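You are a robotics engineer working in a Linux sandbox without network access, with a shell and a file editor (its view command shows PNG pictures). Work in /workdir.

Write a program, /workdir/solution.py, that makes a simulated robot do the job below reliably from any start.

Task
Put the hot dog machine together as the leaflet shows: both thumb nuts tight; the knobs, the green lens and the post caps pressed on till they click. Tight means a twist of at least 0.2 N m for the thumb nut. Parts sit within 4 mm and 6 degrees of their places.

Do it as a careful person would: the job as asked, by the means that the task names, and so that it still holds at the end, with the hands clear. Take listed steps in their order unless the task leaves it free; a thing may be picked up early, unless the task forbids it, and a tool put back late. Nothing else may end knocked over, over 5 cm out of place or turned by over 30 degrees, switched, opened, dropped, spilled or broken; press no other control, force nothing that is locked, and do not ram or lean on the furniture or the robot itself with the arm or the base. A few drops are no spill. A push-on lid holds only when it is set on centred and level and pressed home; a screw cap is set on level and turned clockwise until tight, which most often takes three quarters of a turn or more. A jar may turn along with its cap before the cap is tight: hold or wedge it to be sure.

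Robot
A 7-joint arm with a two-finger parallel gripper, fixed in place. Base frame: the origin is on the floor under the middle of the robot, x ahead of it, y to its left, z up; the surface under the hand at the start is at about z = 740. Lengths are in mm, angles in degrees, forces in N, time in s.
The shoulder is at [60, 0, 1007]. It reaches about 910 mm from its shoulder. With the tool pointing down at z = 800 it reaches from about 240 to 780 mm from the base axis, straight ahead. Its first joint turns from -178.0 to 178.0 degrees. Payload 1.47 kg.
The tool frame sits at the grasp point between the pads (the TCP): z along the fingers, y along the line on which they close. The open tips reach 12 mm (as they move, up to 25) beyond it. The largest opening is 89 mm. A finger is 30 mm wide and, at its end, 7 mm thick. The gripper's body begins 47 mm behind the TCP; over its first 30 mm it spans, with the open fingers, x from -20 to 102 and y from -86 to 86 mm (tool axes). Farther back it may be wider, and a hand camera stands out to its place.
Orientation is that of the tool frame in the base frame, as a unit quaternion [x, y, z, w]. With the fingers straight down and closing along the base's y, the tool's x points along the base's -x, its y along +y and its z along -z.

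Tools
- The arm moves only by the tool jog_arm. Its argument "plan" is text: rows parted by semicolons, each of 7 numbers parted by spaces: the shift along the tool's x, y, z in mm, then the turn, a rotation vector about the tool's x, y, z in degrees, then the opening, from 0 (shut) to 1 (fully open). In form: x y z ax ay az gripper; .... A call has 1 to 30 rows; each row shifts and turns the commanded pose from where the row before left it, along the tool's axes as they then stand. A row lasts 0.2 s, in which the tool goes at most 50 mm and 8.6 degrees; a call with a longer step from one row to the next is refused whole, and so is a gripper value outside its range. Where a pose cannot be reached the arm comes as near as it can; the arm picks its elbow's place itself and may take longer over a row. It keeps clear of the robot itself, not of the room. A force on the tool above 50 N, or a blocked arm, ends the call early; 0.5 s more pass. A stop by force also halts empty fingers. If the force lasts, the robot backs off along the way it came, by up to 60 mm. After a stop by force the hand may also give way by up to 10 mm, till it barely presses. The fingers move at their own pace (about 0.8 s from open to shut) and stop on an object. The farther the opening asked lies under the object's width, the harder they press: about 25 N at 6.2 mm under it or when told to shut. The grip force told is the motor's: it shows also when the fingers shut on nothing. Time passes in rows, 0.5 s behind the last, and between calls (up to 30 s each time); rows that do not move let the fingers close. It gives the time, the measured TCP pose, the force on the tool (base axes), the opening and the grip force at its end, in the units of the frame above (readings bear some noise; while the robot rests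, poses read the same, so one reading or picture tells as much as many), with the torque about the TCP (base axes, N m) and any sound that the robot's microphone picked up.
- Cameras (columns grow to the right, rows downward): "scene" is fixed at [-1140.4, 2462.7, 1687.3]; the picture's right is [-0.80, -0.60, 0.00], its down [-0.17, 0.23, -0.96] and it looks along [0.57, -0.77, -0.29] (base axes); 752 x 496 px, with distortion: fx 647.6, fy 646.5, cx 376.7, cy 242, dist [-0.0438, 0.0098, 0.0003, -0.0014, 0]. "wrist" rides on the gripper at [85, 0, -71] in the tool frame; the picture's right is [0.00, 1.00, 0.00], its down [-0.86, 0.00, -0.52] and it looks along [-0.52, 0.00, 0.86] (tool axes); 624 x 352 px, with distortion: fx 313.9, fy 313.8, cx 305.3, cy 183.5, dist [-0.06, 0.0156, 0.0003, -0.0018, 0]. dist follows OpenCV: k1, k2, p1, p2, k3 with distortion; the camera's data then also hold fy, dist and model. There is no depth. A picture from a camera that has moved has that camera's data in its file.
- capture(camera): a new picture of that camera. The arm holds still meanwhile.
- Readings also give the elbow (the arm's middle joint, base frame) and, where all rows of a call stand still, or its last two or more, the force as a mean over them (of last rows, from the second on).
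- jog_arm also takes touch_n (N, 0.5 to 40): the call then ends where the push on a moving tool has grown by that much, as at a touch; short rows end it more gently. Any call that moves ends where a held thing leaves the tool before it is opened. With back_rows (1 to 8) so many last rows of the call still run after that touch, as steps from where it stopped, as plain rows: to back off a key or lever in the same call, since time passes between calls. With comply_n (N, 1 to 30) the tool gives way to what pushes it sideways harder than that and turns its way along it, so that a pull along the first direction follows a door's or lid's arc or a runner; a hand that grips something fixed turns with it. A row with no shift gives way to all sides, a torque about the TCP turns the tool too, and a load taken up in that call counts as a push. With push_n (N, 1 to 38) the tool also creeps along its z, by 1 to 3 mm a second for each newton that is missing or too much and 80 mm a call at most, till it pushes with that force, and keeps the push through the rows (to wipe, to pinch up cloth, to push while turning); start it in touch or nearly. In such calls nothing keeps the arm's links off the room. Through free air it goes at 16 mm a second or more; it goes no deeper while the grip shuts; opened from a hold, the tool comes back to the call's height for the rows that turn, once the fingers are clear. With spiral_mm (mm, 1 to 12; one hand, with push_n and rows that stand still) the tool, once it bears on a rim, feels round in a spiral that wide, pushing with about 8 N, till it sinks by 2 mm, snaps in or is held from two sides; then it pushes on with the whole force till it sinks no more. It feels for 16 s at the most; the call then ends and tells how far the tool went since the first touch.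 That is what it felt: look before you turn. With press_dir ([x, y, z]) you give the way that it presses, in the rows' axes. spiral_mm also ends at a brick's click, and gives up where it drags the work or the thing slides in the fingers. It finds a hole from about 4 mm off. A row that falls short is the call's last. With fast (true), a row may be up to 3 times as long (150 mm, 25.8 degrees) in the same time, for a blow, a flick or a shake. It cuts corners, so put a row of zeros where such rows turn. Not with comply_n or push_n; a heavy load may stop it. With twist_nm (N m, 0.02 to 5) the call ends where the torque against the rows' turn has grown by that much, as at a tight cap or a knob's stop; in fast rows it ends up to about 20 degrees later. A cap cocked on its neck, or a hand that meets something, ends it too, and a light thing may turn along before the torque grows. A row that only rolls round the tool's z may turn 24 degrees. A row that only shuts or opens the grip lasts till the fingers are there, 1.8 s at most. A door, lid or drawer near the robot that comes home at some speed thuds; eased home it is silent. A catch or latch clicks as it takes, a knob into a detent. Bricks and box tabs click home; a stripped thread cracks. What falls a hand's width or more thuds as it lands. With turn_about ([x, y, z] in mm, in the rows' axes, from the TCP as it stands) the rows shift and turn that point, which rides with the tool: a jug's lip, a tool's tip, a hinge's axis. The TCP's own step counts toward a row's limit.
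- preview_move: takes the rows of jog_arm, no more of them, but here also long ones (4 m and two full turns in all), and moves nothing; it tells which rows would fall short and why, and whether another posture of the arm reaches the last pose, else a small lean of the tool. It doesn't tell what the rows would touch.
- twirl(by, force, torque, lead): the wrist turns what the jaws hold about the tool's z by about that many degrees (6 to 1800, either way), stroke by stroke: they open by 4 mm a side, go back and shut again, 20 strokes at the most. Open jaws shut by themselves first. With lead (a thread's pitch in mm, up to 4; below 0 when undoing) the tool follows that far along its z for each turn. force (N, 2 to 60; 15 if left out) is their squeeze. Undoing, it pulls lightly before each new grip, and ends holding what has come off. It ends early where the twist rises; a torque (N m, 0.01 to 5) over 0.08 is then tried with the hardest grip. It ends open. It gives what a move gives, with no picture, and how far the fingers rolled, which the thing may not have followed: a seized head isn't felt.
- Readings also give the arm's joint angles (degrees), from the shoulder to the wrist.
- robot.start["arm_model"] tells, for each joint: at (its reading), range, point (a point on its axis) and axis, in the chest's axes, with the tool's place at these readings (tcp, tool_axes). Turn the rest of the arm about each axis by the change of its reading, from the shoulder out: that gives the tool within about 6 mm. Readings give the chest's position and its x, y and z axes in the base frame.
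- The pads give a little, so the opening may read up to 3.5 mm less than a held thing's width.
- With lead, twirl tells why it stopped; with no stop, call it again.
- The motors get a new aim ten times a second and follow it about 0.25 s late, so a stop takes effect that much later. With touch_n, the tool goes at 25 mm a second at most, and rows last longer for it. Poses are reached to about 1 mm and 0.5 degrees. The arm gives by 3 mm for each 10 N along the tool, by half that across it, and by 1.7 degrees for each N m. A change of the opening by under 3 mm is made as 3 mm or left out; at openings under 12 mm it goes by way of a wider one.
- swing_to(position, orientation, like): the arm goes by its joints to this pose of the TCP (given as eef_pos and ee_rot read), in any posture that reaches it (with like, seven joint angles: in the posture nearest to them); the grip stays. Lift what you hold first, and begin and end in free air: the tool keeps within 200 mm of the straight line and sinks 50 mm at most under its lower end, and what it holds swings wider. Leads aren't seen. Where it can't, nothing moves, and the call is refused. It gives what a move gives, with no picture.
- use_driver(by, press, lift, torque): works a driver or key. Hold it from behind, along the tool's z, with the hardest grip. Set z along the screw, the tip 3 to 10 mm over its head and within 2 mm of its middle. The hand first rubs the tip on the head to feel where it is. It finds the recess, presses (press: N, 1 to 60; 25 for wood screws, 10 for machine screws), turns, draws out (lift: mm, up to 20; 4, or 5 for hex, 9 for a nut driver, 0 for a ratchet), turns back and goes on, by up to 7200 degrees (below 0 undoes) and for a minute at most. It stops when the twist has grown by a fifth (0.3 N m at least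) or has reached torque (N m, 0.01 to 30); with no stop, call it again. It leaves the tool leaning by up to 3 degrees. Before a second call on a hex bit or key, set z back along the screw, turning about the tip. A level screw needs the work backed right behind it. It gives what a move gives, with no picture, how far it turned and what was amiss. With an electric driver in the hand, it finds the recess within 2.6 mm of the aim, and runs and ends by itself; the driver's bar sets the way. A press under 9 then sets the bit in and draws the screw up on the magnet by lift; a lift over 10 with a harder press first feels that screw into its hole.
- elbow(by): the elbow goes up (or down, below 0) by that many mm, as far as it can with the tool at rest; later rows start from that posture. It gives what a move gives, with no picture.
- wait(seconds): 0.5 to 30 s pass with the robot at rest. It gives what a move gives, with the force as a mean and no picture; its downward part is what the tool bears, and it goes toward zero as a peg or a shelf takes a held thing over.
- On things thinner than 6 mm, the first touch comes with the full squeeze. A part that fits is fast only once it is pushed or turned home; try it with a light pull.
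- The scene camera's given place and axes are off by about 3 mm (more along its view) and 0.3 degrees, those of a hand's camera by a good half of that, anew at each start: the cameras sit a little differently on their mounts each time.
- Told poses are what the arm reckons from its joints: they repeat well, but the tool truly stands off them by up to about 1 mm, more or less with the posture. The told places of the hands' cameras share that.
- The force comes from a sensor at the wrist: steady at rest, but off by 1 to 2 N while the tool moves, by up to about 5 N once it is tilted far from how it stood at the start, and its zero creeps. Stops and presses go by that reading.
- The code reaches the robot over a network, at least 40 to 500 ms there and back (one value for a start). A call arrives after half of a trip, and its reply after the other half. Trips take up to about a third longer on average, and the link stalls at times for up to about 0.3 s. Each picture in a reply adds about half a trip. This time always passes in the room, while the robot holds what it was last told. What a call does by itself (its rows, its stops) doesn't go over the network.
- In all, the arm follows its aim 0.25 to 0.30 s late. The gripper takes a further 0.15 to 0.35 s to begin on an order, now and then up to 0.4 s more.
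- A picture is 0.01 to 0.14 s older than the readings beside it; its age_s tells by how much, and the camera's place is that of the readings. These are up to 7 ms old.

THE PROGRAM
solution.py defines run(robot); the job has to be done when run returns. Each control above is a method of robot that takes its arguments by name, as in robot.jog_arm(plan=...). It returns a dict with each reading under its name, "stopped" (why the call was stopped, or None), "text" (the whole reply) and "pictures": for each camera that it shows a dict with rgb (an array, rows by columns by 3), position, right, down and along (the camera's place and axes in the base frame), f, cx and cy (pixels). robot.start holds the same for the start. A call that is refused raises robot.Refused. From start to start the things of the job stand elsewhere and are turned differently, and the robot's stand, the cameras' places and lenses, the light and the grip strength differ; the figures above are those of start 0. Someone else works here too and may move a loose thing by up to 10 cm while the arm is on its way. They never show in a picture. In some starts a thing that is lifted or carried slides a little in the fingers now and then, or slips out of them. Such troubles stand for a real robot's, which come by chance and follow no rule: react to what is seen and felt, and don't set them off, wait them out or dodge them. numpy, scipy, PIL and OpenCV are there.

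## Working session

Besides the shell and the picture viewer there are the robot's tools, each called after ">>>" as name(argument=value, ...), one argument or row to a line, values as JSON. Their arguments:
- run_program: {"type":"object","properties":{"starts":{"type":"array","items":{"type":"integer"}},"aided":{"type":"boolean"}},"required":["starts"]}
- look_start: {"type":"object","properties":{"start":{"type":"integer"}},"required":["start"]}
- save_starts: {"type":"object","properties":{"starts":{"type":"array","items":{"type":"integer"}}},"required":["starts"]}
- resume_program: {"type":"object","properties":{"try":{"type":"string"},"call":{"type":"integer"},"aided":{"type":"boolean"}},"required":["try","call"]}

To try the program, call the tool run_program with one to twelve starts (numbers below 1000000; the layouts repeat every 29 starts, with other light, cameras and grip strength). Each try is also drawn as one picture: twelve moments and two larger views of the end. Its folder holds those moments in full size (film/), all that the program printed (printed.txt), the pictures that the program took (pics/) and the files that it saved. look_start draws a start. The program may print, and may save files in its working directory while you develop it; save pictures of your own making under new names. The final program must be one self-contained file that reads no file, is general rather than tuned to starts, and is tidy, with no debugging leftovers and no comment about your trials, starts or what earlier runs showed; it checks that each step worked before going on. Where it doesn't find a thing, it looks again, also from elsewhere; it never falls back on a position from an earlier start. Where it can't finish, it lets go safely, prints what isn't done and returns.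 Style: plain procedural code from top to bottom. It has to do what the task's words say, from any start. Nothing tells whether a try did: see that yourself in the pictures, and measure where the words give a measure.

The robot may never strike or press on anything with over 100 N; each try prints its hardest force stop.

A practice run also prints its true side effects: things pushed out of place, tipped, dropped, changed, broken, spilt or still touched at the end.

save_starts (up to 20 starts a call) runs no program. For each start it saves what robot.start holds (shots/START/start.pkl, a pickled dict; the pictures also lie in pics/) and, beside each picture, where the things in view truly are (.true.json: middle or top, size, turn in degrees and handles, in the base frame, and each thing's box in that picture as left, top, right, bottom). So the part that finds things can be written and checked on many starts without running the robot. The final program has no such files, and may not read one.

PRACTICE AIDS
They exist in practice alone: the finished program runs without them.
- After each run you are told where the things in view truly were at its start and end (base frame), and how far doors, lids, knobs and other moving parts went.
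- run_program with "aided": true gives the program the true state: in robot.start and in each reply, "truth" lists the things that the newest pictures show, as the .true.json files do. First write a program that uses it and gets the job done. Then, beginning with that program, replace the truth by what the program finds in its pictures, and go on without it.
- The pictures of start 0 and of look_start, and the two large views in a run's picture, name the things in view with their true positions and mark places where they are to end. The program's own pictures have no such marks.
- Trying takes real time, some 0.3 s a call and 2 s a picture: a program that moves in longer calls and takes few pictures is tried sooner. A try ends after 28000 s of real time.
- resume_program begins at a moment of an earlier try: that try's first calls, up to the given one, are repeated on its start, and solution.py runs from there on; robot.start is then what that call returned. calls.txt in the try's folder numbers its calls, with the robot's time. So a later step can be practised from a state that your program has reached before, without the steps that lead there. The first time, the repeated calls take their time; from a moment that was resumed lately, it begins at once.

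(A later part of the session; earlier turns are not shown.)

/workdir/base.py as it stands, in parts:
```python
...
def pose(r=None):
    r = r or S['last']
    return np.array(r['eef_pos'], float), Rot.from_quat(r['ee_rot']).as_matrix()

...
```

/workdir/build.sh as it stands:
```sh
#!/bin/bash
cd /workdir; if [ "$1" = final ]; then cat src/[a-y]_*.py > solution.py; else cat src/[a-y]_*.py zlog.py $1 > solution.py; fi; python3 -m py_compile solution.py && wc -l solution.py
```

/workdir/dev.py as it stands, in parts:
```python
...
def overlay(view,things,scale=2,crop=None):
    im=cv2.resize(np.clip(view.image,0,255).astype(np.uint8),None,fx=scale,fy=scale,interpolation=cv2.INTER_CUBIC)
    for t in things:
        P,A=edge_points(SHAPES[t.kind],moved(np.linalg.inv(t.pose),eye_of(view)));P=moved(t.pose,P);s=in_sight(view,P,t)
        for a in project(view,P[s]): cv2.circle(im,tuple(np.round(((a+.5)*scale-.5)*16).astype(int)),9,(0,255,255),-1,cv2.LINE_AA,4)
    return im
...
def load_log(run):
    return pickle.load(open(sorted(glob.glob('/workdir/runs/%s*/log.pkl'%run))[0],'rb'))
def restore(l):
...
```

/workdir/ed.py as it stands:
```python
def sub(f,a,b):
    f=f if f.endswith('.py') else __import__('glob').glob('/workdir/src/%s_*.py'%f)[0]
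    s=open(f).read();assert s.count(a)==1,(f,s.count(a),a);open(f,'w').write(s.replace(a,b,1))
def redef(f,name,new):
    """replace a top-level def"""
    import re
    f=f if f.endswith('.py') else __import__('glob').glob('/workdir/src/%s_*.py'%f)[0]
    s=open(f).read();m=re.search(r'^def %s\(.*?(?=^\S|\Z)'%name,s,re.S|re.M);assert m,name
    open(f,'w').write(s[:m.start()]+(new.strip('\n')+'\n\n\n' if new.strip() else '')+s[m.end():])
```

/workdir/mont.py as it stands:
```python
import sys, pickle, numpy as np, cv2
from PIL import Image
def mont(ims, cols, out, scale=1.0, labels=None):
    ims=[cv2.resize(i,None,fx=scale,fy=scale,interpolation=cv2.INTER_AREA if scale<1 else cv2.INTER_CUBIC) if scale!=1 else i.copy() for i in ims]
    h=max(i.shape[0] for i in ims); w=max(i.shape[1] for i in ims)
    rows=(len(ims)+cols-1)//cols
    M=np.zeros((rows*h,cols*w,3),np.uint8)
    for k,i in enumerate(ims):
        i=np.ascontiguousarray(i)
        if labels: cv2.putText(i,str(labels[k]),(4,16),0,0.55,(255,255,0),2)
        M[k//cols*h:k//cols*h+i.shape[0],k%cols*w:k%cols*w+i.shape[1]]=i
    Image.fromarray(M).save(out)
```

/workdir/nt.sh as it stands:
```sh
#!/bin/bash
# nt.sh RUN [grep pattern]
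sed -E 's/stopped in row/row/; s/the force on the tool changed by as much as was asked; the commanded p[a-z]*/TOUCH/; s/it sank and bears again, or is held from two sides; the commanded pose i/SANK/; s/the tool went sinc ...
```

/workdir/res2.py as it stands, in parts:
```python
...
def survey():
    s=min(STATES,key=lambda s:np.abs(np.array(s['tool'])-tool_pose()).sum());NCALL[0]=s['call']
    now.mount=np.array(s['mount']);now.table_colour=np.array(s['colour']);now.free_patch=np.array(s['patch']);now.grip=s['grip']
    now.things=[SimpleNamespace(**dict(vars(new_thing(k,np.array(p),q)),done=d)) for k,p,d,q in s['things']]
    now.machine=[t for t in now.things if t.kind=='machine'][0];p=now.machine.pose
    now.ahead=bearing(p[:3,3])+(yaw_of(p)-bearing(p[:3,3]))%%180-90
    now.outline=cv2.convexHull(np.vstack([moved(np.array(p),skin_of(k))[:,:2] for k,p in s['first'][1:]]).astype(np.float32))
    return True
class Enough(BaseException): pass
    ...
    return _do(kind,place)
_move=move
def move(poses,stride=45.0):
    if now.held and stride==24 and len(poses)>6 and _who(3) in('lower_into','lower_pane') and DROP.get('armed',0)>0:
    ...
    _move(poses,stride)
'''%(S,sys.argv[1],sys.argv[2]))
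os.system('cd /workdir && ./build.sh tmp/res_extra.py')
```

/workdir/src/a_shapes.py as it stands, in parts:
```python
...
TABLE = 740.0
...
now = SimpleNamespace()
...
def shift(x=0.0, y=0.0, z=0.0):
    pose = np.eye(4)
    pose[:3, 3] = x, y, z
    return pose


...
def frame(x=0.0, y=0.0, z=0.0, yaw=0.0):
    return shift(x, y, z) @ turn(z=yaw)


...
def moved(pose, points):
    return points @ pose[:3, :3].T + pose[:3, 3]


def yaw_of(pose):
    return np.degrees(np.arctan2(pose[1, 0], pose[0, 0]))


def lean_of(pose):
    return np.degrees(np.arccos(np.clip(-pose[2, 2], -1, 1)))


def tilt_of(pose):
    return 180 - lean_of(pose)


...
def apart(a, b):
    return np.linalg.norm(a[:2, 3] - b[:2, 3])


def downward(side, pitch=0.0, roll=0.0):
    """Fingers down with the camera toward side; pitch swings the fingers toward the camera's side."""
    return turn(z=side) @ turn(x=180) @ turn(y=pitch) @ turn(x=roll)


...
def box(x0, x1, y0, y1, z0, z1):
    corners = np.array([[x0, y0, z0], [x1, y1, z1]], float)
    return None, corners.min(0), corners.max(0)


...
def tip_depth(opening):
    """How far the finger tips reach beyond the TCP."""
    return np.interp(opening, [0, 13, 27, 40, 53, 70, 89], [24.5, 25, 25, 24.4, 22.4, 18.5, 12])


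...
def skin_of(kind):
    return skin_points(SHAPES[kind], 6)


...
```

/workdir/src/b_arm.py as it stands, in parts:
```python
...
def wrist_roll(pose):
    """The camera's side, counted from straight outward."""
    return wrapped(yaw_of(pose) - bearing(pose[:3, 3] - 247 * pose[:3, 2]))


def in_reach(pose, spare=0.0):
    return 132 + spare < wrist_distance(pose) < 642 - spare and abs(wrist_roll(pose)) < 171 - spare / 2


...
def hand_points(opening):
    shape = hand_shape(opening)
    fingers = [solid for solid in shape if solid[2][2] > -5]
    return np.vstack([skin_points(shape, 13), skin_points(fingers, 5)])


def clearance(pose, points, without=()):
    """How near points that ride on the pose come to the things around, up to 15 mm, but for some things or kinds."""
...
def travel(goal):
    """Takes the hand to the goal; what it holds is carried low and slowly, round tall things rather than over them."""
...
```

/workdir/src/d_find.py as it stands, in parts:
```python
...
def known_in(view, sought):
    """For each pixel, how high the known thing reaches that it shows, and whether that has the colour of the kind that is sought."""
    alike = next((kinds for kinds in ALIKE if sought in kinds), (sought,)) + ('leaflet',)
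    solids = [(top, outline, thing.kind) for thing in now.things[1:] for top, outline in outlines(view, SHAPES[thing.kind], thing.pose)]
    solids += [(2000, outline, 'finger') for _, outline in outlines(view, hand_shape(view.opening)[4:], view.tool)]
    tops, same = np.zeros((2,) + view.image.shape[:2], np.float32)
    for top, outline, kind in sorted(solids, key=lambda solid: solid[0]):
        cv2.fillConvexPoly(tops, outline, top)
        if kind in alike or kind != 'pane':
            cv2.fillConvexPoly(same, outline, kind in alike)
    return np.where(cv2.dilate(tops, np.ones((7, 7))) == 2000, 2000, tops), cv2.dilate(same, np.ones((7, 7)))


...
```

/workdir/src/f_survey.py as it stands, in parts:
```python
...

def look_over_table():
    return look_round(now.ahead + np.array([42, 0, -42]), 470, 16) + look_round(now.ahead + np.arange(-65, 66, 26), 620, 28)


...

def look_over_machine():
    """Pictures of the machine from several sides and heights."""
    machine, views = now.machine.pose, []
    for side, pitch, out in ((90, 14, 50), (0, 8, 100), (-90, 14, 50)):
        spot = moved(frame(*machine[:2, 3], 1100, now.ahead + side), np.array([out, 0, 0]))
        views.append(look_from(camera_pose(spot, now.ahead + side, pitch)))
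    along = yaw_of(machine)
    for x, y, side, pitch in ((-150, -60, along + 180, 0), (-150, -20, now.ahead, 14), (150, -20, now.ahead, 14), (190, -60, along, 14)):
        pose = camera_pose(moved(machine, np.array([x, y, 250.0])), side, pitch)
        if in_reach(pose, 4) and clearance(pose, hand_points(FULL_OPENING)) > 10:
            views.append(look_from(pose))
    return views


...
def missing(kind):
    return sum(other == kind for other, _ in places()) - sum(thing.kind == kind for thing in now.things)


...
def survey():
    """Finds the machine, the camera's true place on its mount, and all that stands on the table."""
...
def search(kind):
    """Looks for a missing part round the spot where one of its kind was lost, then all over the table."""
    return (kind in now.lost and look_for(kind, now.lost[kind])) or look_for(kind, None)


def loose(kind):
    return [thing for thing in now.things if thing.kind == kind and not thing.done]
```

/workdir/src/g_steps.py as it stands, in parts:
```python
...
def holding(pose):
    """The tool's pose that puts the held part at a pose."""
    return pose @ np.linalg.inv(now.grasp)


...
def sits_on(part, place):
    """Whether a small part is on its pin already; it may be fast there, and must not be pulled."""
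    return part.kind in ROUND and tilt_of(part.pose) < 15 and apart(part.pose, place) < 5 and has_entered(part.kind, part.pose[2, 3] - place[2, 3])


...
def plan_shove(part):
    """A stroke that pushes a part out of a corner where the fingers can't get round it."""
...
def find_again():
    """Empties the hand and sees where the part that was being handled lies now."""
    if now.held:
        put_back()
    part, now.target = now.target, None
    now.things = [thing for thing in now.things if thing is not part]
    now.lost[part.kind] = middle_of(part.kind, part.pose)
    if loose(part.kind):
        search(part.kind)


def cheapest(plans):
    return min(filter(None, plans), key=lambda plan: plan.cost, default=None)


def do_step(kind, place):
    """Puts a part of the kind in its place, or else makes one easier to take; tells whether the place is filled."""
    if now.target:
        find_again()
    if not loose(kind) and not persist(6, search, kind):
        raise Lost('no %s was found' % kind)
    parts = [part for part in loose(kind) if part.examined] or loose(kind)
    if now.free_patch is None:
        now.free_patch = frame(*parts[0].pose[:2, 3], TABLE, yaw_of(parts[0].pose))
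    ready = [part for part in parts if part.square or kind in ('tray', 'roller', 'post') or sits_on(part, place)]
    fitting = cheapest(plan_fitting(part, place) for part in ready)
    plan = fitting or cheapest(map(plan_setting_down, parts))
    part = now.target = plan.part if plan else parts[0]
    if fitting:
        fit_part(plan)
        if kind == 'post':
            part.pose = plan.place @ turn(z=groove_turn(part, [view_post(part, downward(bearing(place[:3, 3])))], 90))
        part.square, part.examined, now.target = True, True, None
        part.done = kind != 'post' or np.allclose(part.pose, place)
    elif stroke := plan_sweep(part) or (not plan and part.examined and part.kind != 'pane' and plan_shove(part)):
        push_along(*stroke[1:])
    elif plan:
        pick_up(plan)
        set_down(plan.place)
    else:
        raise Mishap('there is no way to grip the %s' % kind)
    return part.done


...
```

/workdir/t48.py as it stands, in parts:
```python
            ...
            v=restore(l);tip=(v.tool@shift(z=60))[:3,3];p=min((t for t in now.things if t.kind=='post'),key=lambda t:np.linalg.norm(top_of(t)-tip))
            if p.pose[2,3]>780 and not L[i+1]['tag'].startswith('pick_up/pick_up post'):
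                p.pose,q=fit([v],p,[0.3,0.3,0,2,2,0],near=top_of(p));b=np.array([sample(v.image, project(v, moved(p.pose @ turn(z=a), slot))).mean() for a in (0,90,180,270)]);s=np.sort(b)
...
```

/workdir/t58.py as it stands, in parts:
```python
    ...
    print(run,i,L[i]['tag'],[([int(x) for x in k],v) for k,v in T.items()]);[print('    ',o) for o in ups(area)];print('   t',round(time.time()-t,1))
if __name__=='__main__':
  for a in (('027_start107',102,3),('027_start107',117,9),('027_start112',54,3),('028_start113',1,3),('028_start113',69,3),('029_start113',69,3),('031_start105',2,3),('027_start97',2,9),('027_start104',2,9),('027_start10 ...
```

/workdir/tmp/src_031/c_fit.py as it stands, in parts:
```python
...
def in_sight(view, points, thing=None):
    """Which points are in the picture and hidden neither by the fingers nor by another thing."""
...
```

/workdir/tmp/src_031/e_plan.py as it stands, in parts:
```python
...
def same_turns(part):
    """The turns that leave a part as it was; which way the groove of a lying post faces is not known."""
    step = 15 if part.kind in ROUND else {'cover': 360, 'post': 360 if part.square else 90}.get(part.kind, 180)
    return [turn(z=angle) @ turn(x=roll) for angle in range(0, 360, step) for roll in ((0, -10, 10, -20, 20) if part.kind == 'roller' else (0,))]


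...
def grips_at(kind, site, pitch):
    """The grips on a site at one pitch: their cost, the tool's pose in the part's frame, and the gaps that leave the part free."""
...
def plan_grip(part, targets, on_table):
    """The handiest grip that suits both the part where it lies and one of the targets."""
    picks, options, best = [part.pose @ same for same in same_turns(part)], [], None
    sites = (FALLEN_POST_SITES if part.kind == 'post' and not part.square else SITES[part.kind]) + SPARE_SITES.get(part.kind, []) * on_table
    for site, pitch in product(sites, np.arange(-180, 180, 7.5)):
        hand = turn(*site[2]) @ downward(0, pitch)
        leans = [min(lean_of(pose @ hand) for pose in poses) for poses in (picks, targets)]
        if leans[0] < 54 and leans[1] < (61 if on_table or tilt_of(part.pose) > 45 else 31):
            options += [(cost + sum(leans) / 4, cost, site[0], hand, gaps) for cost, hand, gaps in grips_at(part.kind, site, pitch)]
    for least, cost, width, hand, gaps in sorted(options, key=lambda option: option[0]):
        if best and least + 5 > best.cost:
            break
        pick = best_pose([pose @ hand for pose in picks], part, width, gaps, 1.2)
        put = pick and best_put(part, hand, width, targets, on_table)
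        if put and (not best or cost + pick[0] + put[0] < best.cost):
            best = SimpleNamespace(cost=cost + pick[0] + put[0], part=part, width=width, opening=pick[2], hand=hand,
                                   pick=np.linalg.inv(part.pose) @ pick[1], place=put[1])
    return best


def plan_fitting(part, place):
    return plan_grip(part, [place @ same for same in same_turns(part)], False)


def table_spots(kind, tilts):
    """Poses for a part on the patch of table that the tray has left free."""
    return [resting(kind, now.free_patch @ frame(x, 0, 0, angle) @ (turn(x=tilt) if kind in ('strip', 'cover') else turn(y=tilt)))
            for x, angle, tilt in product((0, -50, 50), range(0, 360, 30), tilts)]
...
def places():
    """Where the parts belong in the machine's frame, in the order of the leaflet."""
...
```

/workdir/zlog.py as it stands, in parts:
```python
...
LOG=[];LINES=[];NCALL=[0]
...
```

```bash
cd /workdir && export OMP_NUM_THREADS=1 && cat > e10.py <<'E'
from ed import *
sub('g','''    if loose(part.kind):
        search(part.kind)
''','''    search(part.kind)
''')
sub('g','''    ready = [part for part in parts if part.square or kind in ('tray', 'roller', 'post') or sits_on(part, place)]
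''','''    as_it_lies = kind in ('tray', 'roller', 'post') and now.chance.uniform(2, 8) > now.daring
    ready = [part for part in parts if part.square or as_it_lies or sits_on(part, place)]
''')
sub('e','''    for site, pitch in product(sites, np.arange(-180, 180, 7.5)):
''','''    dislikes = now.chance.uniform(0, 2 * now.daring, len(sites))
    for (site, dislike), pitch in product(zip(sites, dislikes), np.arange(-180, 180, 7.5)):
''')
sub('e','''            options += [(cost + sum(leans) / 4, cost, site[0], hand, gaps) for cost, hand, gaps in grips_at(part.kind, site, pitch)]
''','''            options += [(cost + dislike + sum(leans) / 4, cost + dislike, site[0], hand, gaps) for cost, hand, gaps in grips_at(part.kind, site, pitch)]
''')
E
python3 e10.py && ls runs | grep -E '^02[2-7]' | sed 's/.*start//' | awk '{print $1%29}' | sort -n | uniq | tr '\n' ' '; cat > t62.py <<'E'
"""offline: redo the survey from logged views; plan every step; report costs"""
from dev import *
import dev
def redo(run):
    L=load_log(run);first=[i for i,l in enumerate(L) if l['tag'].endswith('tray')][0]
    vs=[restore(l) for l in L[:first]];restore(L[first]);old=[t for t in now.things]
    tab=[v for v in vs if 'look_over_table' in v.tag][-9:];mach=[v for v in vs if 'look_over_machine' in v.tag]
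    def fm():
        now.things.append(now.machine)
    dev.find_machine=fm;dev.look_over_table=lambda:tab;dev.look_over_machine=lambda:mach
    survey();return L,old
if __name__=='__main__':
  seen=set()
  for f in sorted(glob.glob('runs/02[3-7]_start*/log.pkl'))[::-1]:
    run=f.split('/')[1];lay=int(run.split('start')[1])%29
    if lay in seen or lay%2!=int(sys.argv[1]): continue
    try: L,old=redo(run)
    except Exception as e: print(run,'skip',repr(e)[:60]);continue
    seen.add(lay)
    miss={k:missing(k) for k,_ in places() if missing(k)}
    dh=[round(max(apart(a.pose,b.pose) for a in now.things if a.kind==k for b in old if b.kind==k and apart(a.pose,b.pose)<30),1) for k in('holder','post','leaflet') if any(a.kind==k for a in now.things)]
    now.free_patch=frame(*loose('tray')[0].pose[:2,3],TABLE,yaw_of(loose('tray')[0].pose));out=[]
    for kind,place in places():
        place=now.machine.pose@place;p=cheapest(plan_fitting(x,place) for x in loose(kind))
        if not p:
            out.append(kind+(':down' if cheapest(map(plan_setting_down,loose(kind))) else ':NONE'))
            if loose(kind): x=loose(kind)[0];x.pose,x.done=place,True
        else:
            if p.cost>21: out.append('%s:%.0f'%(kind,p.cost))
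            p.part.pose,p.part.done=p.place,True
    print(run,lay,miss,dh,out,flush=True)
E
(python3 t62.py 0 > tmp/o0.txt 2>&1 &  python3 t62.py 1 > tmp/o1.txt 2>&1; wait); cat tmp/o0.txt tmp/o1.txt
```

```text
0 1 2 3 4 5 6 7 8 9 10 11 12 13 14 15 16 17 18 19 20 21 22 23 24 25 26 27 28 
Still running in the background as job /tmp/bash_jobs.1000/3cddbc8cbe85 (pid 10989).
```

```bash
cd /workdir; cat tmp/o0.txt tmp/o1.txt; ps aux | grep t62 | head -5; free -m
```

```text
027_start97 10 {} [np.float64(0.5), np.float64(2.3), np.float64(3.8)] ['nut:24', 'nut:down', 'lens:23', 'knob:25', 'cap:28']
027_start115 28 {} [np.float64(0.2), np.float64(0.1), np.float64(9.5)] ['strip:28']
027_start113 26 {} [np.float64(0.2), np.float64(0.8), np.float64(9.6)] ['lens:21', 'cap:31']
027_start109 22 {} [np.float64(0.2), np.float64(0.5), np.float64(4.7)] ['lens:29']
027_start107 20 {} [np.float64(0.4), np.float64(0.5), np.float64(6.2)] ['lens:42', 'knob:36', 'cap:37']
027_start105 18 {} [np.float64(0.0), np.float64(0.5), np.float64(9.6)] ['nut:22', 'lens:31', 'knob:30']
026_start99 12 {} [np.float64(0.6), np.float64(0.3), np.float64(7.9)] ['strip:down', 'knob:30']
026_start91 4 {} [np.float64(0.2), np.float64(0.6), np.float64(9.5)] ['nut:39']
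026_start101 14 {} [np.float64(0.8), np.float64(0.1), np.float64(8.4)] []
024_start6 6 {} [np.float64(0.7), np.float64(0.2), np.float64(2.0)] ['nut:25']
024_start2 2 {} [np.float64(1.3), np.float64(0.5), np.float64(10.2)] ['nut:23', 'knob:23', 'cap:26', 'cap:30']
023_start8 8 {} [np.float64(0.3), np.float64(1.0), np.float64(6.7)] ['lens:39', 'cap:26', 'cap:31']
023_start0 0 {} [np.float64(0.5), np.float64(0.7), np.float64(3.8)] ['strip:down']
027_start114 27 {} [np.float64(0.7), np.float64(0.9), np.float64(10.4)] ['strip:23']
027_start112 25 {} [np.float64(0.5), np.float64(0.7), np.float64(10.8)] ['lens:24']
027_start108 21 {} [np.float64(0.1), np.float64(1.8), np.float64(3.3)] ['cap:21']
027_start104 17 {} [np.float64(0.4), np.float64(3.7), np.float64(6.8)] ['strip:27', 'nut:27', 'lens:21']
026_start98 11 {} [np.float64(0.2), np.float64(0.6), np.float64(11.3)] ['lens:29']
026_start102 15 {} [np.float64(0.1), np.float64(0.6), np.float64(11.7)] ['lens:23']
026_start100 13 {} [np.float64(1.8), np.float64(0.3), np.float64(7.8)] ['strip:down', 'lens:35']
024_start9 9 {} [np.float64(0.5), np.float64(1.3), np.float64(8.7)] ['nut:24', 'knob:36']
024_start7 7 {} [np.float64(0.5), np.float64(0.4), np.float64(6.6)] ['cover:26', 'nut:23', 'knob:23', 'cap:down']
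023_start5 5 {} [np.float64(0.6), np.float64(0.7), np.float64(7.3)] ['strip:28', 'lens:NONE', 'cap:25']
023_start3 3 {} [np.float64(0.2), np.float64(0.4), np.float64(12.6)] ['nut:25', 'lens:30', 'knob:down']
Traceback (most recent call last):
  File "/workdir/t62.py", line 21, in <module>
    dh=[round(max(apart(a.pose,b.pose) for a in now.things if a.kind==k for b in old if b.kind==k and apart(a.pose,b.pose)<30),1) for k in('holder','post','leaflet') if any(a.kind==k for a in now.things)]
              ~~~^^^^^^^^^^^^^^^^^^^^^^^^^^^^^^^^^^^^^^^^^^^^^^^^^^^^^^^^^^^^^^^^^^^^^^^^^^^^^^^^^^^^^^^^^^^^^^^^^^^^^^^^^^^^^
ValueError: max() iterable argument is empty
agent    11336  0.0  0.0   4320  2680 ?        S    14:40   0:00 grep t62
               total        used        free      shared  buff/cache   available
Mem:            3984         302        3750          13         110        3681
Swap:              0           0           0
```

```bash
cd /workdir && export OMP_NUM_THREADS=1 && cat > t63.py <<'E'
from t62 import *
ims=[]
for run in ('023_start5','023_start1'):
    L,old=redo(run);lf=[t for t in now.things if t.kind=='leaflet'][0];ln=loose('lens')[0]
    print(run,'lens in leaflet',(np.linalg.inv(lf.pose)@ln.pose)[:3,3],ln.pose[:3,3],[(t.kind,t.pose[:2,3]) for t in old if t.kind in('leaflet','holder','post')],[(t.kind,t.pose[:2,3]) for t in now.things if t.kind in('leaflet','holder','post')])
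    v=max(dev.look_over_table(),key=lambda v:in_sight(v,moved(lf.pose,skin_of('leaflet')),lf).sum()*in_sight(v,ln.pose[None,:3,3]+[0,0,14],ln)[0]);ims.append(overlay(v,[lf,ln],1.2))
mont(ims,2,'tmp/a.png',1)
E
timeout 300 python3 t63.py; grep -n -A3 "== lens" runs/023_start5/notes.txt | cut -c1-150
```

```text
023_start5 lens in leaflet [ 344.27 -149.52    0.  ] [ 473.37 -305.61  740.  ] [('leaflet', array([ 831.46, -218.03])), ('post', array([ 367.15, -489.33])), ('post', array([ 631.4 , -224.57])), ('holder', array([ 498.49, -355.92]))] [('leaflet', array([ 838.64, -219.28])), ('holder', array([ 498.57, -356.46])), ('post', array([ 366.51, -489.65])), ('post', array([ 631.38, -224.31]))]
023_start1 lens in leaflet [343.87  12.46   0.  ] [675.86  18.14 740.  ] [('leaflet', array([703.6 , 354.05])), ('post', array([ 607.81, -291.9 ])), ('post', array([617.3 ,  81.74])), ('holder', array([ 611.51, -106.28]))] [('leaflet', array([706.2, 360.9])), ('holder', array([ 611.8 , -106.17])), ('post', array([ 607.83, -292.06])), ('post', array([617.11,  81.88]))]
128:402 1193 == lens at [ 473. -306.  740.] cost 27.6 open 32 roll -9 6 lean 0 0 fit_part
129-407 1203   fit refit lens v57 [-1. -0.  0.  0.  0. -0.] q0.54
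130-412 1211   held 15.6 F [-1.3, 0.0, -0.2]
131-414 1216    feel_down True [-0.2 -0.   2.   0.   0.1 -0.1]
```

View /workdir/tmp/a.png

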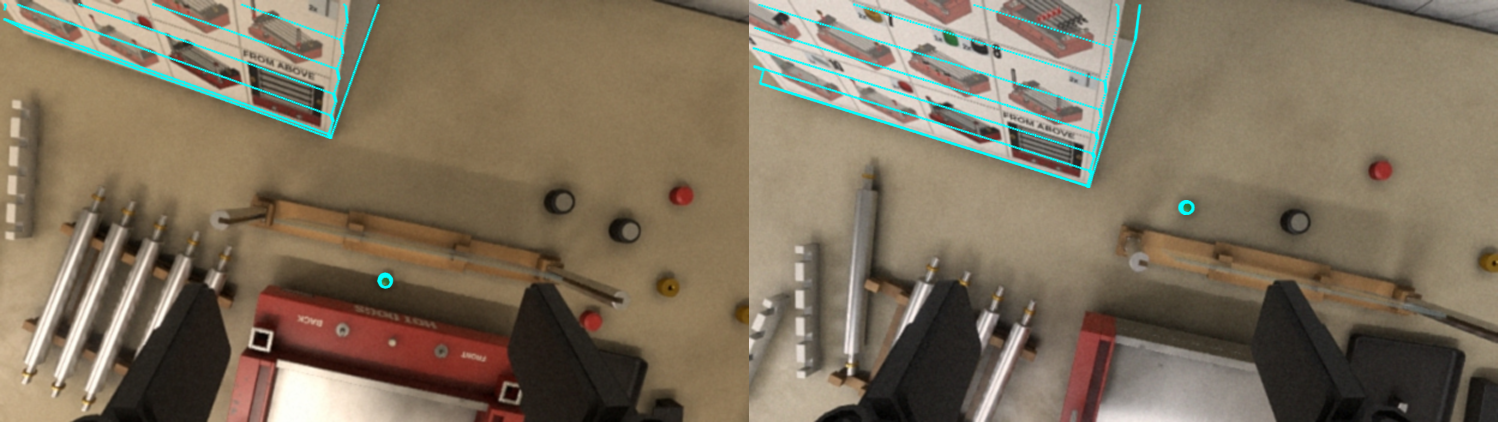

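```bash
cd /workdir && export OMP_NUM_THREADS=1 && ls runs | grep -E '^02[2-7]_start(1|16|19|23|24|45|48|52|53|30)$' | tr '\n' ' '; cat > t63.py <<'E'
from t62 import *
L,old=redo('023_start5');ln=loose('lens')[0];pane=loose('pane')[0]
print('lens in pane',(np.linalg.inv(pane.pose)@ln.pose)[:3,3],'in machine',(np.linalg.inv(now.machine.pose)@ln.pose)[:3,3],'pane tilt',tilt_of(pane.pose), 'top in holder',moved(np.linalg.inv(loose('holder')[0].pose)@pane.pose,np.array([0,0,112.])),[tilt_of(t.pose) for t in old if t.kind=='pane'])
res=[]
for yaw in range(0,360,15):
  for pitch in (0,15,-15,30,-30):
    for aside in (0,9,-9):
      pose=shift(*ln.pose[:3,3]+[0,0,5.4])@downward(yaw+yaw_of(ln.pose),pitch)@shift(aside,0,3.6-tip_depth(16))
      if in_reach(pose,4):
        c={t.kind:round(clearance(pose,hand_points(16+4.4),[o for o in now.things if o is not t]),1) for t in now.things if t.kind in('pane','machine','holder','post')}
        res.append((min(c.values()),yaw,pitch,aside,c))
for r in sorted(res,key=lambda r:-r[0])[:6]: print(r)
t=time.time();ln.examined=True;print(plan_shove(ln),time.time()-t)
E
timeout 500 python3 t63.py
```

```text
022_start1 022_start16 022_start24 023_start19 023_start23 lens in pane [16.93 54.9  -8.23] in machine [  20.03 -196.89    0.  ] pane tilt 0.24498464679680865 top in holder [  1.3   -1.66 120.  ] [np.float64(0.2248618638410278)]
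(np.float64(-2.4), 315, 0, 0, {'machine': 15.0, 'holder': np.float64(14.8), 'post': 15.0, 'pane': np.float64(-2.4)})
(np.float64(-2.8), 315, 0, -9, {'machine': np.float64(9.8), 'holder': 15.0, 'post': 15.0, 'pane': np.float64(-2.8)})
(np.float64(-4.1), 300, 30, 9, {'machine': np.float64(-4.1), 'holder': np.float64(7.2), 'post': 15.0, 'pane': np.float64(4.9)})
(np.float64(-4.1), 315, 30, 9, {'machine': np.float64(-4.1), 'holder': np.float64(9.6), 'post': 15.0, 'pane': np.float64(5.1)})
(np.float64(-4.2), 165, -15, -9, {'machine': np.float64(-4.2), 'holder': np.float64(0.3), 'post': 15.0, 'pane': np.float64(-3.7)})
(np.float64(-4.4), 120, -15, 0, {'machine': np.float64(-4.4), 'holder': np.float64(10.5), 'post': 15.0, 'pane': np.float64(8.0)})
None 1.490271806716919
```

```bash
cd /workdir; cat body.py | head -40; for d in tmp/src_023 tmp/src_024 tmp/src_026; do grep -n -A9 "^def hand_shape" $d/a_shapes.py | grep box | cut -c1-200; grep -n "BULK =" $d/*.py; done; grep -n -A9 "^def hand_shape" runs/023_start5/solution.py | grep box; grep -n "BULK =" runs/023_start5/solution.py
```

```text
import json
LOG = []
def shot(tag):
    r = S['robot'].capture(camera='wrist')
    LOG.append(dict(tag=tag, truth=r.get('truth'), state={k: v for k, v in S['last'].items() if k not in ('pictures', 'truth')}, pic=r['pictures']['wrist']))

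def cam_pose(c, phi, lean):
    R = down(phi, lean)
    try: swing(np.array(c) - R @ CAM, R)
    except S['robot'].Refused: print('refused', c, phi); goto(np.array(c) - R @ CAM, R)

def run(robot):
    begin(robot)
    m = [t for t in robot.start['truth'] if t['name'] == 'hot dog machine'][0]
    th = (m['yaw'] + 90 + 90) % 180 - 90
    def at(az, r, z): return [60 + r * np.cos(np.radians(az)), r * np.sin(np.radians(az)), z]
    p0, R0 = pose()
    goto([p0[0], p0[1], 1130], R0)
    for az in (32, 0, -32):
        cam_pose(at(th + az, 500, 1230), th + az, 14); shot('near')
    for az in (-54, -27, 0, 27, 54):
        cam_pose(at(th + az, 620, 1230), th + az, 28); shot('far')
    c = np.array(m['centre'][:2] + [1100.])
    for d, lean, o in ((90, 14, 50), (0, 8, 100), (-90, 14, 50)):
        a = np.radians(th + d)
        cam_pose(c + o * np.array([np.cos(a), np.sin(a), 0]), th + d, lean); shot('cal')
    pickle.dump(dict(start={k: v for k, v in robot.start.items() if k != 'pictures'}, log=LOG), open('log.pkl', 'wb'))
157-    shape = [box(-38, 38, -max(56, pad + 42), max(56, pad + 42), -130, -47), box(38, 104, -22, 22, -105, -58),
158-             box(-60, -38, -20, 20, -115, -62), box(-65, 65, -65, 65, -260, -130)]
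160-        shape += [box(-15, 15, s * pad, s * (pad + 7), tip - 38, tip), box(-11, 11, s * pad, s * (pad + 12.5), tip - 38, tip - 12),
161-                  box(-16, 16, s * (pad + 4), s * (pad + 24), -47, tip - 36), box(-16, 16, s * (pad + 20), s * (pad + 35), -55, tip - 51)]
tmp/src_023/a_shapes.py:146:BULK = SHAPES | {'pane': [box(-148, 148, -7, 7, 0, 112)]}
157-    shape = [box(-38, 38, -max(56, pad + 42), max(56, pad + 42), -130, -47), box(38, 104, -22, 22, -105, -58),
158-             box(-60, -38, -20, 20, -115, -62), box(-65, 65, -65, 65, -260, -130)]
160-        shape += [box(-15, 15, s * pad, s * (pad + 7), tip - 38, tip), box(-11, 11, s * pad, s * (pad + 12.5), tip - 38, tip - 12),
161-                  box(-16, 16, s * (pad + 4), s * (pad + 24), -47, tip - 36), box(-16, 16, s * (pad + 20), s * (pad + 35), -55, tip - 51)]
tmp/src_024/a_shapes.py:146:BULK = SHAPES | {'pane': [box(-148, 148, -7, 7, 0, 112)]}
151-    shape = [box(-38, 38, -max(56, pad + 42), max(56, pad + 42), -130, -47), box(38, 104, -22, 22, -105, -58),
152-             box(-60, -38, -20, 20, -115, -62), box(-65, 65, -65, 65, -260, -130)]
154-        shape += [box(-15, 15, s * pad, s * (pad + 7), tip - 38, tip), box(-11, 11, s * pad, s * (pad + 12.5), tip - 38, tip - 12),
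155-                  box(-16, 16, s * (pad + 4), s * (pad + 24), -47, tip - 36), box(-16, 16, s * (pad + 20), s * (pad + 35), -55, tip - 51)]
tmp/src_026/a_shapes.py:140:BULK = SHAPES | {'pane': [box(-148, 148, -7, 7, 0, 112)]}
155-    shape = [box(-38, 38, -max(56, pad + 42), max(56, pad + 42), -130, -47), box(38, 104, -22, 22, -105, -58),
156-             box(-60, -38, -20, 20, -115, -62), box(-65, 65, -65, 65, -260, -130)]
158-        shape += [box(-15, 15, s * pad, s * (pad + 7), tip - 38, tip), box(-11, 11, s * pad, s * (pad + 12.5), tip - 38, tip - 12),
159-                  box(-16, 16, s * (pad + 4), s * (pad + 24), -47, tip - 36), box(-16, 16, s * (pad + 20), s * (pad + 35), -55, tip - 51)]
```

```bash
cd /workdir && export OMP_NUM_THREADS=1 && cat > e11.py <<'E'
from ed import *
redef('a','hand_shape','''def finger_shape(opening):
    tip, pad, shape = tip_depth(opening), opening / 2, []
    for s in (-1, 1):
        shape += [box(-15, 15, s * pad, s * (pad + 7), tip - 38, tip), box(-11, 11, s * pad, s * (pad + 12.5), tip - 38, tip - 12),
                  box(-16, 16, s * (pad + 4), s * (pad + 24), -47, tip - 36), box(-16, 16, s * (pad + 20), s * (pad + 35), -55, tip - 51),
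                  box(-16, 16, s * (pad + 20), s * (pad + 41), -55, tip - 62)]
    return shape


def hand_shape(opening):
    """The fingers, the body with its plug, the camera on its bracket, and the wrist."""
    half = max(56, opening / 2 + 42)
    return finger_shape(opening) + [box(-21, 21, -half, half, -76, -47), box(-38, 38, -half, half, -130, -76), box(-60, -38, -20, 20, -115, -76),
                                    box(66, 104, -22, 22, -98, -58), box(38, 104, -22, 22, -130, -98), box(-65, 65, -65, 65, -260, -130)]
''')
sub('c',"hand_shape(view.opening)[4:]","finger_shape(view.opening)")
sub('d',"hand_shape(view.opening)[4:]","finger_shape(view.opening)")
E
python3 e11.py && grep -n "hand_shape" src/*.py && cat > t63.py <<'E'
from t62 import *
for run,kind in (('023_start5','lens'),('027_start107','lens')):
  L,old=redo(run)
  for k,place in places():
    place=now.machine.pose@place
    if k==kind: break
    x=loose(k)[0];x.pose,x.done=place,True
  t=time.time();p=plan_fitting(loose(kind)[0],place)
  if p:
    tool=p.part.pose@p.pick;print(run,round(p.cost,1),'roll',wrist_roll(tool),'lean',lean_of(tool),p.opening,p.hand[:3,3],{t.kind:round(clearance(tool,hand_points(p.opening),[o for o in now.things if o is not t]),1) for t in now.things if t.kind in('pane','machine','holder','leaflet')},time.time()-t)
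  else: print(run,None)
E
timeout 500 python3 t63.py
```

```text
src/a_shapes.py:159:def hand_shape(opening):
src/b_arm.py:120:    shape = hand_shape(opening)
023_start5 27.0 roll -8.524034574706945 lean 0.0 32 [ 0.   0.  26.8] {'machine': 15.0, 'leaflet': 15.0, 'holder': np.float64(14.8), 'pane': np.float64(3.6)} 1.237417221069336
027_start107 39.5 roll -80.29862875093444 lean 22.500000000000004 32 [ 0.49  0.   30.09] {'machine': 15.0, 'leaflet': np.float64(6.9), 'holder': 15.0, 'pane': 15.0} 3.2180070877075195
```

```bash
cd /workdir && export OMP_NUM_THREADS=1 && cat > t64.py <<'E'
from dev import *
import dev
ims=[]
for run in ('027_start105','027_start107','027_start109','027_start112','027_start115','027_start97','023_start5','024_start2','026_start99'):
    L=load_log(run);l=[l for l in L if l['tag'].endswith('pick_up post')][0];restore(l)
    first=[x for x in L if x['tag'].endswith('tray')][0]
    now.outline=cv2.convexHull(np.vstack([moved(p,skin_of(k))[:,:2] for k,p,h,d in first['things'][1:]]).astype(np.float32))
    im=np.full((420,500,3),255,np.uint8);P=lambda p:(int(250-(p[1]-now.machine.pose[1,3])*0.5),int(330-(p[0]-now.machine.pose[0,3])*0.6+-50))
    P=lambda p:(int(250-(p[1]-now.machine.pose[1,3])*0.5),int(260-(p[0]-now.machine.pose[0,3])*0.5))
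    for t in now.things:
        for p in moved(t.pose,skin_of(t.kind))[::3]: cv2.circle(im,P(p),1,(170,170,170),-1)
    cv2.polylines(im,[np.array([P(p) for p in now.outline[:,0]])],True,(0,160,0))
    for k,place in places():
        if k!='post': continue
        plan=cheapest(plan_fitting(x,now.machine.pose@place) for x in loose('post'))
        now.held=plan.part;now.grasp=np.linalg.inv(plan.hand);now.aim=shift(z=16)@plan.part.pose@plan.pick;now.reply={'opening':18}
        got=[];dev.move=lambda poses,s=0:got.append(poses);dev.tool_pose=lambda:got[0][-1]
        travel(holding(shift(z=38)@plan.place))
        for p in got[0]:
            f=(p@now.grasp)[:3,3];h=f[2]-740;cv2.circle(im,P(f),3,(0,0,255) if h<36 else (255,128,0) if h<60 else (0,0,255)[::-1] if h<100 else (255,0,255),-1)
        plan.part.pose,plan.part.done,now.held=plan.place,True,None
    cv2.putText(im,run,(5,15),0,.5,(0,0,0));ims.append(im)
mont(ims,3,'tmp/a.png',1)
E
timeout 500 python3 t64.py
```

```text
(no output)
```

View /workdir/tmp/a.png

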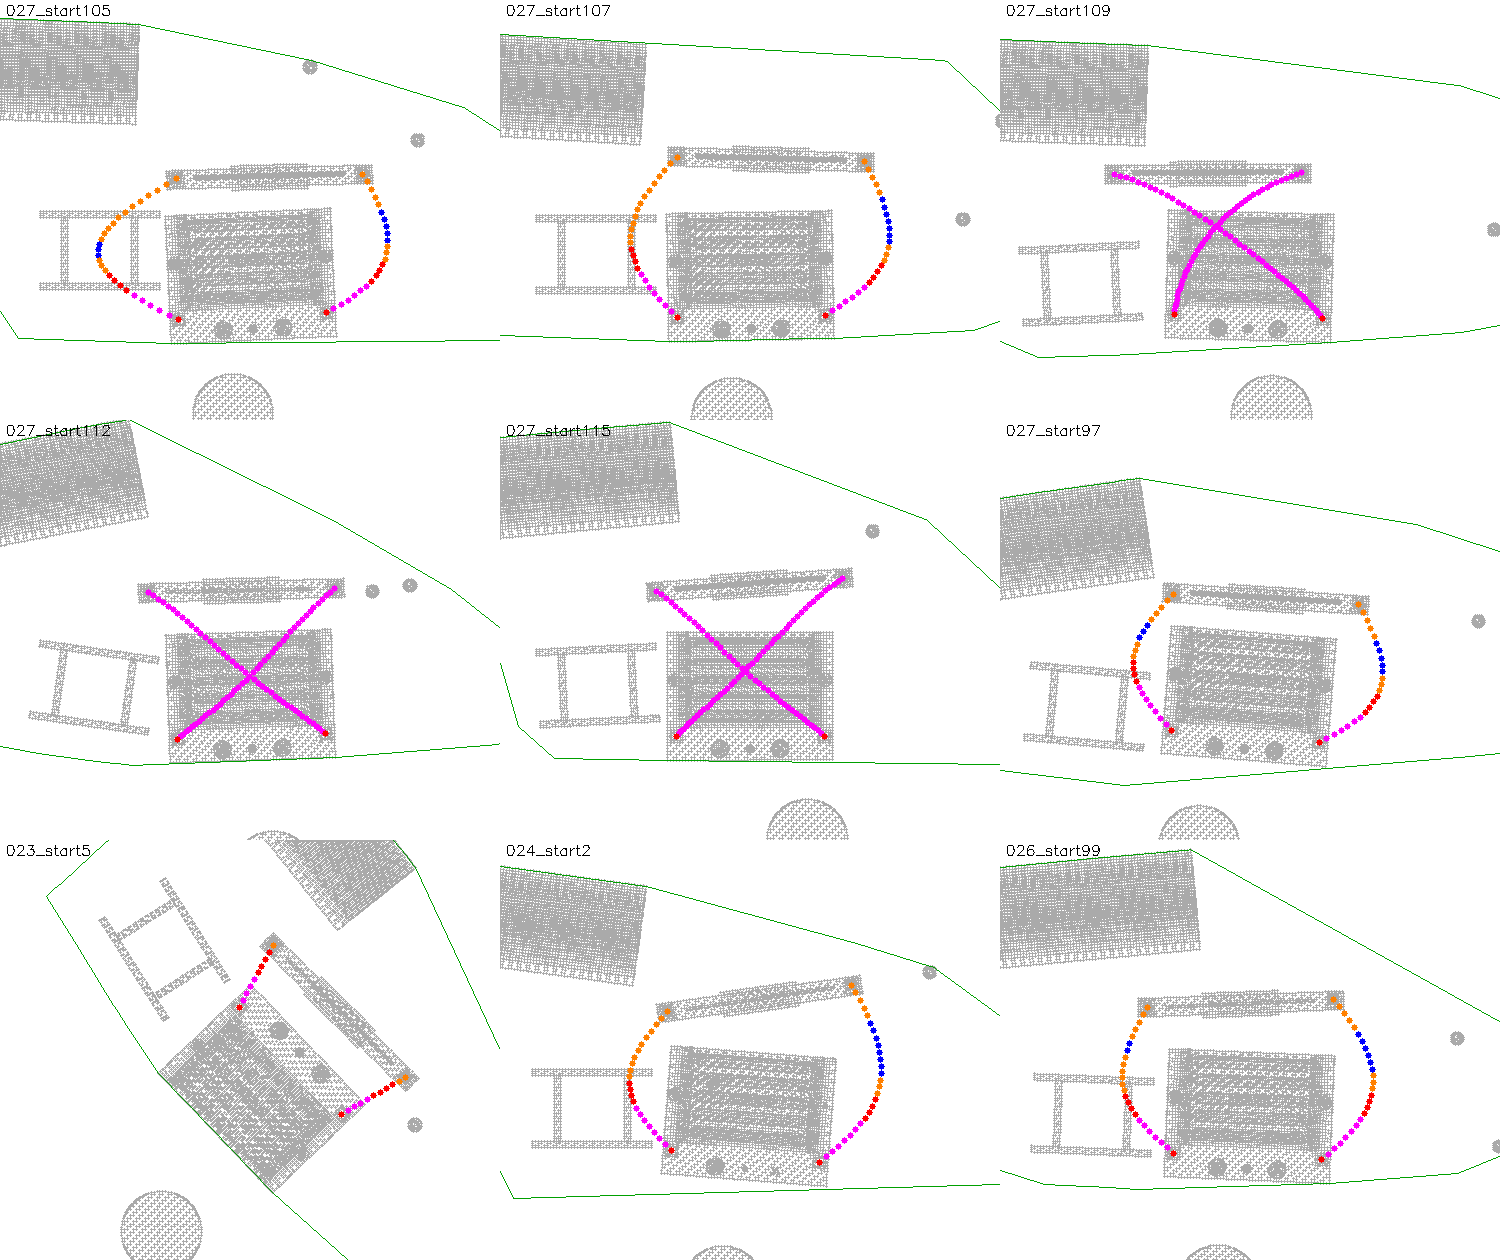

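```bash
cd /workdir && export OMP_NUM_THREADS=1 && cat > e12.py <<'E'
from ed import *
redef('e','plan_fitting','''def plan_fitting(part, place):
    """A plan that takes a part to its place; a post had better not be carried across the machine."""
    plan = plan_grip(part, [place @ same for same in same_turns(part)], False)
    if plan and part.kind == 'post':
        plan.cost += apart(part.pose, place) / 20
    return plan
''')
sub('res2.py',"""_move=move
""","""_tv=take_view
def take_view():
    if len(LOG)>=%d: raise Enough()
    return _tv()
_run2=run
def run(robot):
    try: _run2(robot)
    except Enough: print('CAP')
_move=move
""")
sub('res2.py',"%(S,sys.argv[1],sys.argv[2]))","%(S,sys.argv[1],sys.argv[2],int(os.environ.get('CAP',70))))")
sub('res2.py',"""    now.machine=[t for""","""    for t in now.things:
        if t.kind=='leaflet' and int(%r)<32: t.pose=t.pose@shift(-6,4.5)
    now.machine=[t for""")
sub('res2.py',"%(S,sys.argv[1],sys.argv[2],int(","%(S,sys.argv[1],sys.argv[2],sys.argv[3][:3],int(")
E
python3 e12.py && python3 - <<'E'
s=open('/workdir/res2.py').read()
s=s.replace("""    tag='%s""","""    tag='%s""")
open('/workdir/res2.py','w').write(s)
E
CAP=70 python3 res2.py 'dict(post=1)' pane 027_start105:422 027_start109:427 027_start115:376
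```

```text
1764 solution.py
```

>>> resume_program(
  try="027_start105",
  call=422,
  aided=true,
)

```text
start 105: the program ran to its end; ended at 1907 s after 167 calls; force stops 0; side effects: none; picture: runs/034_start105/film.png
truly, at the start (base frame, mm): hot dog machine middle [336.0, -35.0, 800.0], turned -87.0 degrees; grease tray middle [353.0, -320.0, 753.0], turned -4.0 degrees; steel roller middle [385.0, 357.0, 764.0], turned 0.0 degrees; steel roller middle [385.0, 315.0, 764.0], turned 0.0 degrees; steel roller middle [385.0, 271.0, 764.0], turned 0.0 degrees; steel roller middle [385.0, 225.0, 764.0], turned 0.0 degrees; steel roller middle [385.0, 181.0, 764.0], turned 0.0 degrees; bearing strip middle [302.0, 420.0, 754.0], turned 88.0 degrees; bearing cover middle [336.0, -455.0, 751.0], turned -87.0 degrees; guard post middle [530.0, 114.0, 823.0], turned 92.0 degrees; bearing strip middle [426.0, 528.0, 754.0], turned 145.0 degrees; bearing cover middle [304.0, -558.0, 751.0], turned -75.0 degrees; guard post middle [540.0, -260.0, 823.0], turned -88.0 degrees; guard pane middle [538.0, -73.0, 804.0], turned -88.0 degrees; thumb nut middle [564.0, -499.0, 747.0], turned -108.0 degrees; heat knob middle [555.0, -618.0, 750.0], turned -151.0 degrees
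truly, at the end (base frame, mm): hot dog machine middle [336.0, -35.0, 800.0], turned -87.0 degrees; grease tray middle [369.0, -36.0, 803.0], turned -87.0 degrees; steel roller middle [404.0, -32.0, 835.0], turned -87.0 degrees; steel roller middle [368.0, -35.0, 835.0], turned -87.0 degrees; steel roller middle [332.0, -36.0, 835.0], turned -87.0 degrees; steel roller middle [296.0, -37.0, 835.0], turned -87.0 degrees; steel roller middle [440.0, -31.0, 835.0], turned -87.0 degrees; bearing strip middle [375.0, -169.0, 829.0], turned 93.0 degrees; bearing cover middle [361.0, 109.0, 836.0], turned 93.0 degrees; guard post middle [249.0, 109.0, 870.0], turned 94.0 degrees; bearing strip middle [362.0, 101.0, 829.0], turned 93.0 degrees; bearing cover middle [377.0, -177.0, 836.0], turned -88.0 degrees; guard post middle [263.0, -187.0, 870.0], turned -89.0 degrees; guard pane middle [538.0, -73.0, 804.0], turned -88.0 degrees; thumb nut middle [362.0, 117.0, 855.0], turned -70.0 degrees; heat knob middle [234.0, -100.0, 807.0], turned 17.0 degrees
Trouble: forced drop
find holder 0 of 1
find holder 0 of 1
Trouble: forced drop
find holder 0 of 1
Trouble: enough
Not done: pane, cap, cap
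done 17 calls 589 pics 30 cpu 69
```

```bash
cd /workdir; ./nt.sh 034_start105 'examine|==|MISHAP|truth|DROP|groove|push_down|see_held' 170
```

```text
422 1458 == post at [530. 114. 748.] cost 23.6 open 34 roll -102 -117 lean 0 0 fit_part
431 1474 @@ DROP post step 14/29 [389. 269. 772.]
434 1480 !! MISHAP forced drop tool [358. 262. 955.] open 0.0
457 1569 fit examine post v7 [ 0. -0. 0.1 -0. 0. 0.2] q0.83
457 1569 fit examine post v7 [ 0. 0. 0.1 -0. 0. 17.9] q0.72
457 1569 fit examine post v7 [ 0. -0. 0. 0. 0. 44.] q0.68
457 1569 fit examine post v7 [-0. 0. 0. 0. 0. 82.1] q0.76
457 1569 examine post [301. 223. 757.] v5 True [301. 224. 761.] yaw -78 tilt 99 False q0.77
457 1569 truth [([301.0, 224.0, 760.0], 84.0, 99)]
457 1569 == post at [375. 227. 772.] cost 22.7 open 34 roll -62 60 lean 41 0 do_step
503 1697 examine post [ 228. -310. 749.] v13 True [ 229. -310. 749.] yaw 176 tilt 90 False q0.80
503 1697 truth [([229.0, -310.0, 749.0], 86.0, 90)]
503 1697 == post at [ 304. -315. 749.] cost 64.0 open 34 roll -95 167 lean 30 60 fit_part
518 1745 push_down None [-0.1 -0.1 -4. -0.1 -0.4 -0.4]
528 1766 groove 90
528 1766 == post at [ 540. -260. 748.] cost 24.5 open 34 roll 120 135 lean 0 0 fit_part
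538 1788 @@ DROP post step 12/25 [ 382. -308. 787.]
541 1793 !! MISHAP forced drop tool [ 347. -294. 984.] open 0.0
565 1850 groove 86
565 1850 == post at [ 367. -306. 740.] cost 20.0 open 34 roll 130 135 lean 1 0 fit_part
588 1905 groove 0
```

>>> resume_program(
  try="027_start105",
  call=422,
  aided=true,
)

```text
start 105: the program ran to its end; ended at 1799 s after 136 calls; force stops 0; side effects: none; picture: runs/035_start105/film.png
truly, at the start (base frame, mm): hot dog machine middle [336.0, -35.0, 800.0], turned -87.0 degrees; grease tray middle [353.0, -320.0, 753.0], turned -4.0 degrees; steel roller middle [385.0, 357.0, 764.0], turned 0.0 degrees; steel roller middle [385.0, 315.0, 764.0], turned 0.0 degrees; steel roller middle [385.0, 271.0, 764.0], turned 0.0 degrees; steel roller middle [385.0, 225.0, 764.0], turned 0.0 degrees; steel roller middle [385.0, 181.0, 764.0], turned 0.0 degrees; bearing strip middle [302.0, 420.0, 754.0], turned 88.0 degrees; bearing cover middle [336.0, -455.0, 751.0], turned -87.0 degrees; guard post middle [530.0, 114.0, 823.0], turned 92.0 degrees; bearing strip middle [426.0, 528.0, 754.0], turned 145.0 degrees; bearing cover middle [304.0, -558.0, 751.0], turned -75.0 degrees; guard post middle [540.0, -260.0, 823.0], turned -88.0 degrees; guard pane middle [538.0, -73.0, 804.0], turned -88.0 degrees; thumb nut middle [564.0, -499.0, 747.0], turned -108.0 degrees; heat knob middle [555.0, -618.0, 750.0], turned -151.0 degrees
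truly, at the end (base frame, mm): hot dog machine middle [336.0, -35.0, 800.0], turned -87.0 degrees; grease tray middle [369.0, -36.0, 803.0], turned -87.0 degrees; steel roller middle [404.0, -32.0, 835.0], turned -87.0 degrees; steel roller middle [368.0, -35.0, 835.0], turned -87.0 degrees; steel roller middle [332.0, -36.0, 835.0], turned -87.0 degrees; steel roller middle [296.0, -37.0, 835.0], turned -87.0 degrees; steel roller middle [440.0, -31.0, 835.0], turned -87.0 degrees; bearing strip middle [375.0, -169.0, 829.0], turned 93.0 degrees; bearing cover middle [361.0, 109.0, 836.0], turned 93.0 degrees; guard post middle [249.0, 109.0, 870.0], turned 93.0 degrees; bearing strip middle [362.0, 101.0, 829.0], turned 93.0 degrees; bearing cover middle [377.0, -177.0, 836.0], turned -88.0 degrees; guard post middle [263.0, -187.0, 870.0], turned -87.0 degrees; guard pane middle [538.0, -73.0, 804.0], turned -88.0 degrees; thumb nut middle [362.0, 117.0, 855.0], turned -70.0 degrees; heat knob middle [234.0, -100.0, 807.0], turned 17.0 degrees
Trouble: forced drop
find holder 0 of 1
Trouble: forced drop
find holder 0 of 1
Trouble: enough
Not done: pane, cap, cap
done 17 calls 558 pics 25 cpu 31
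```

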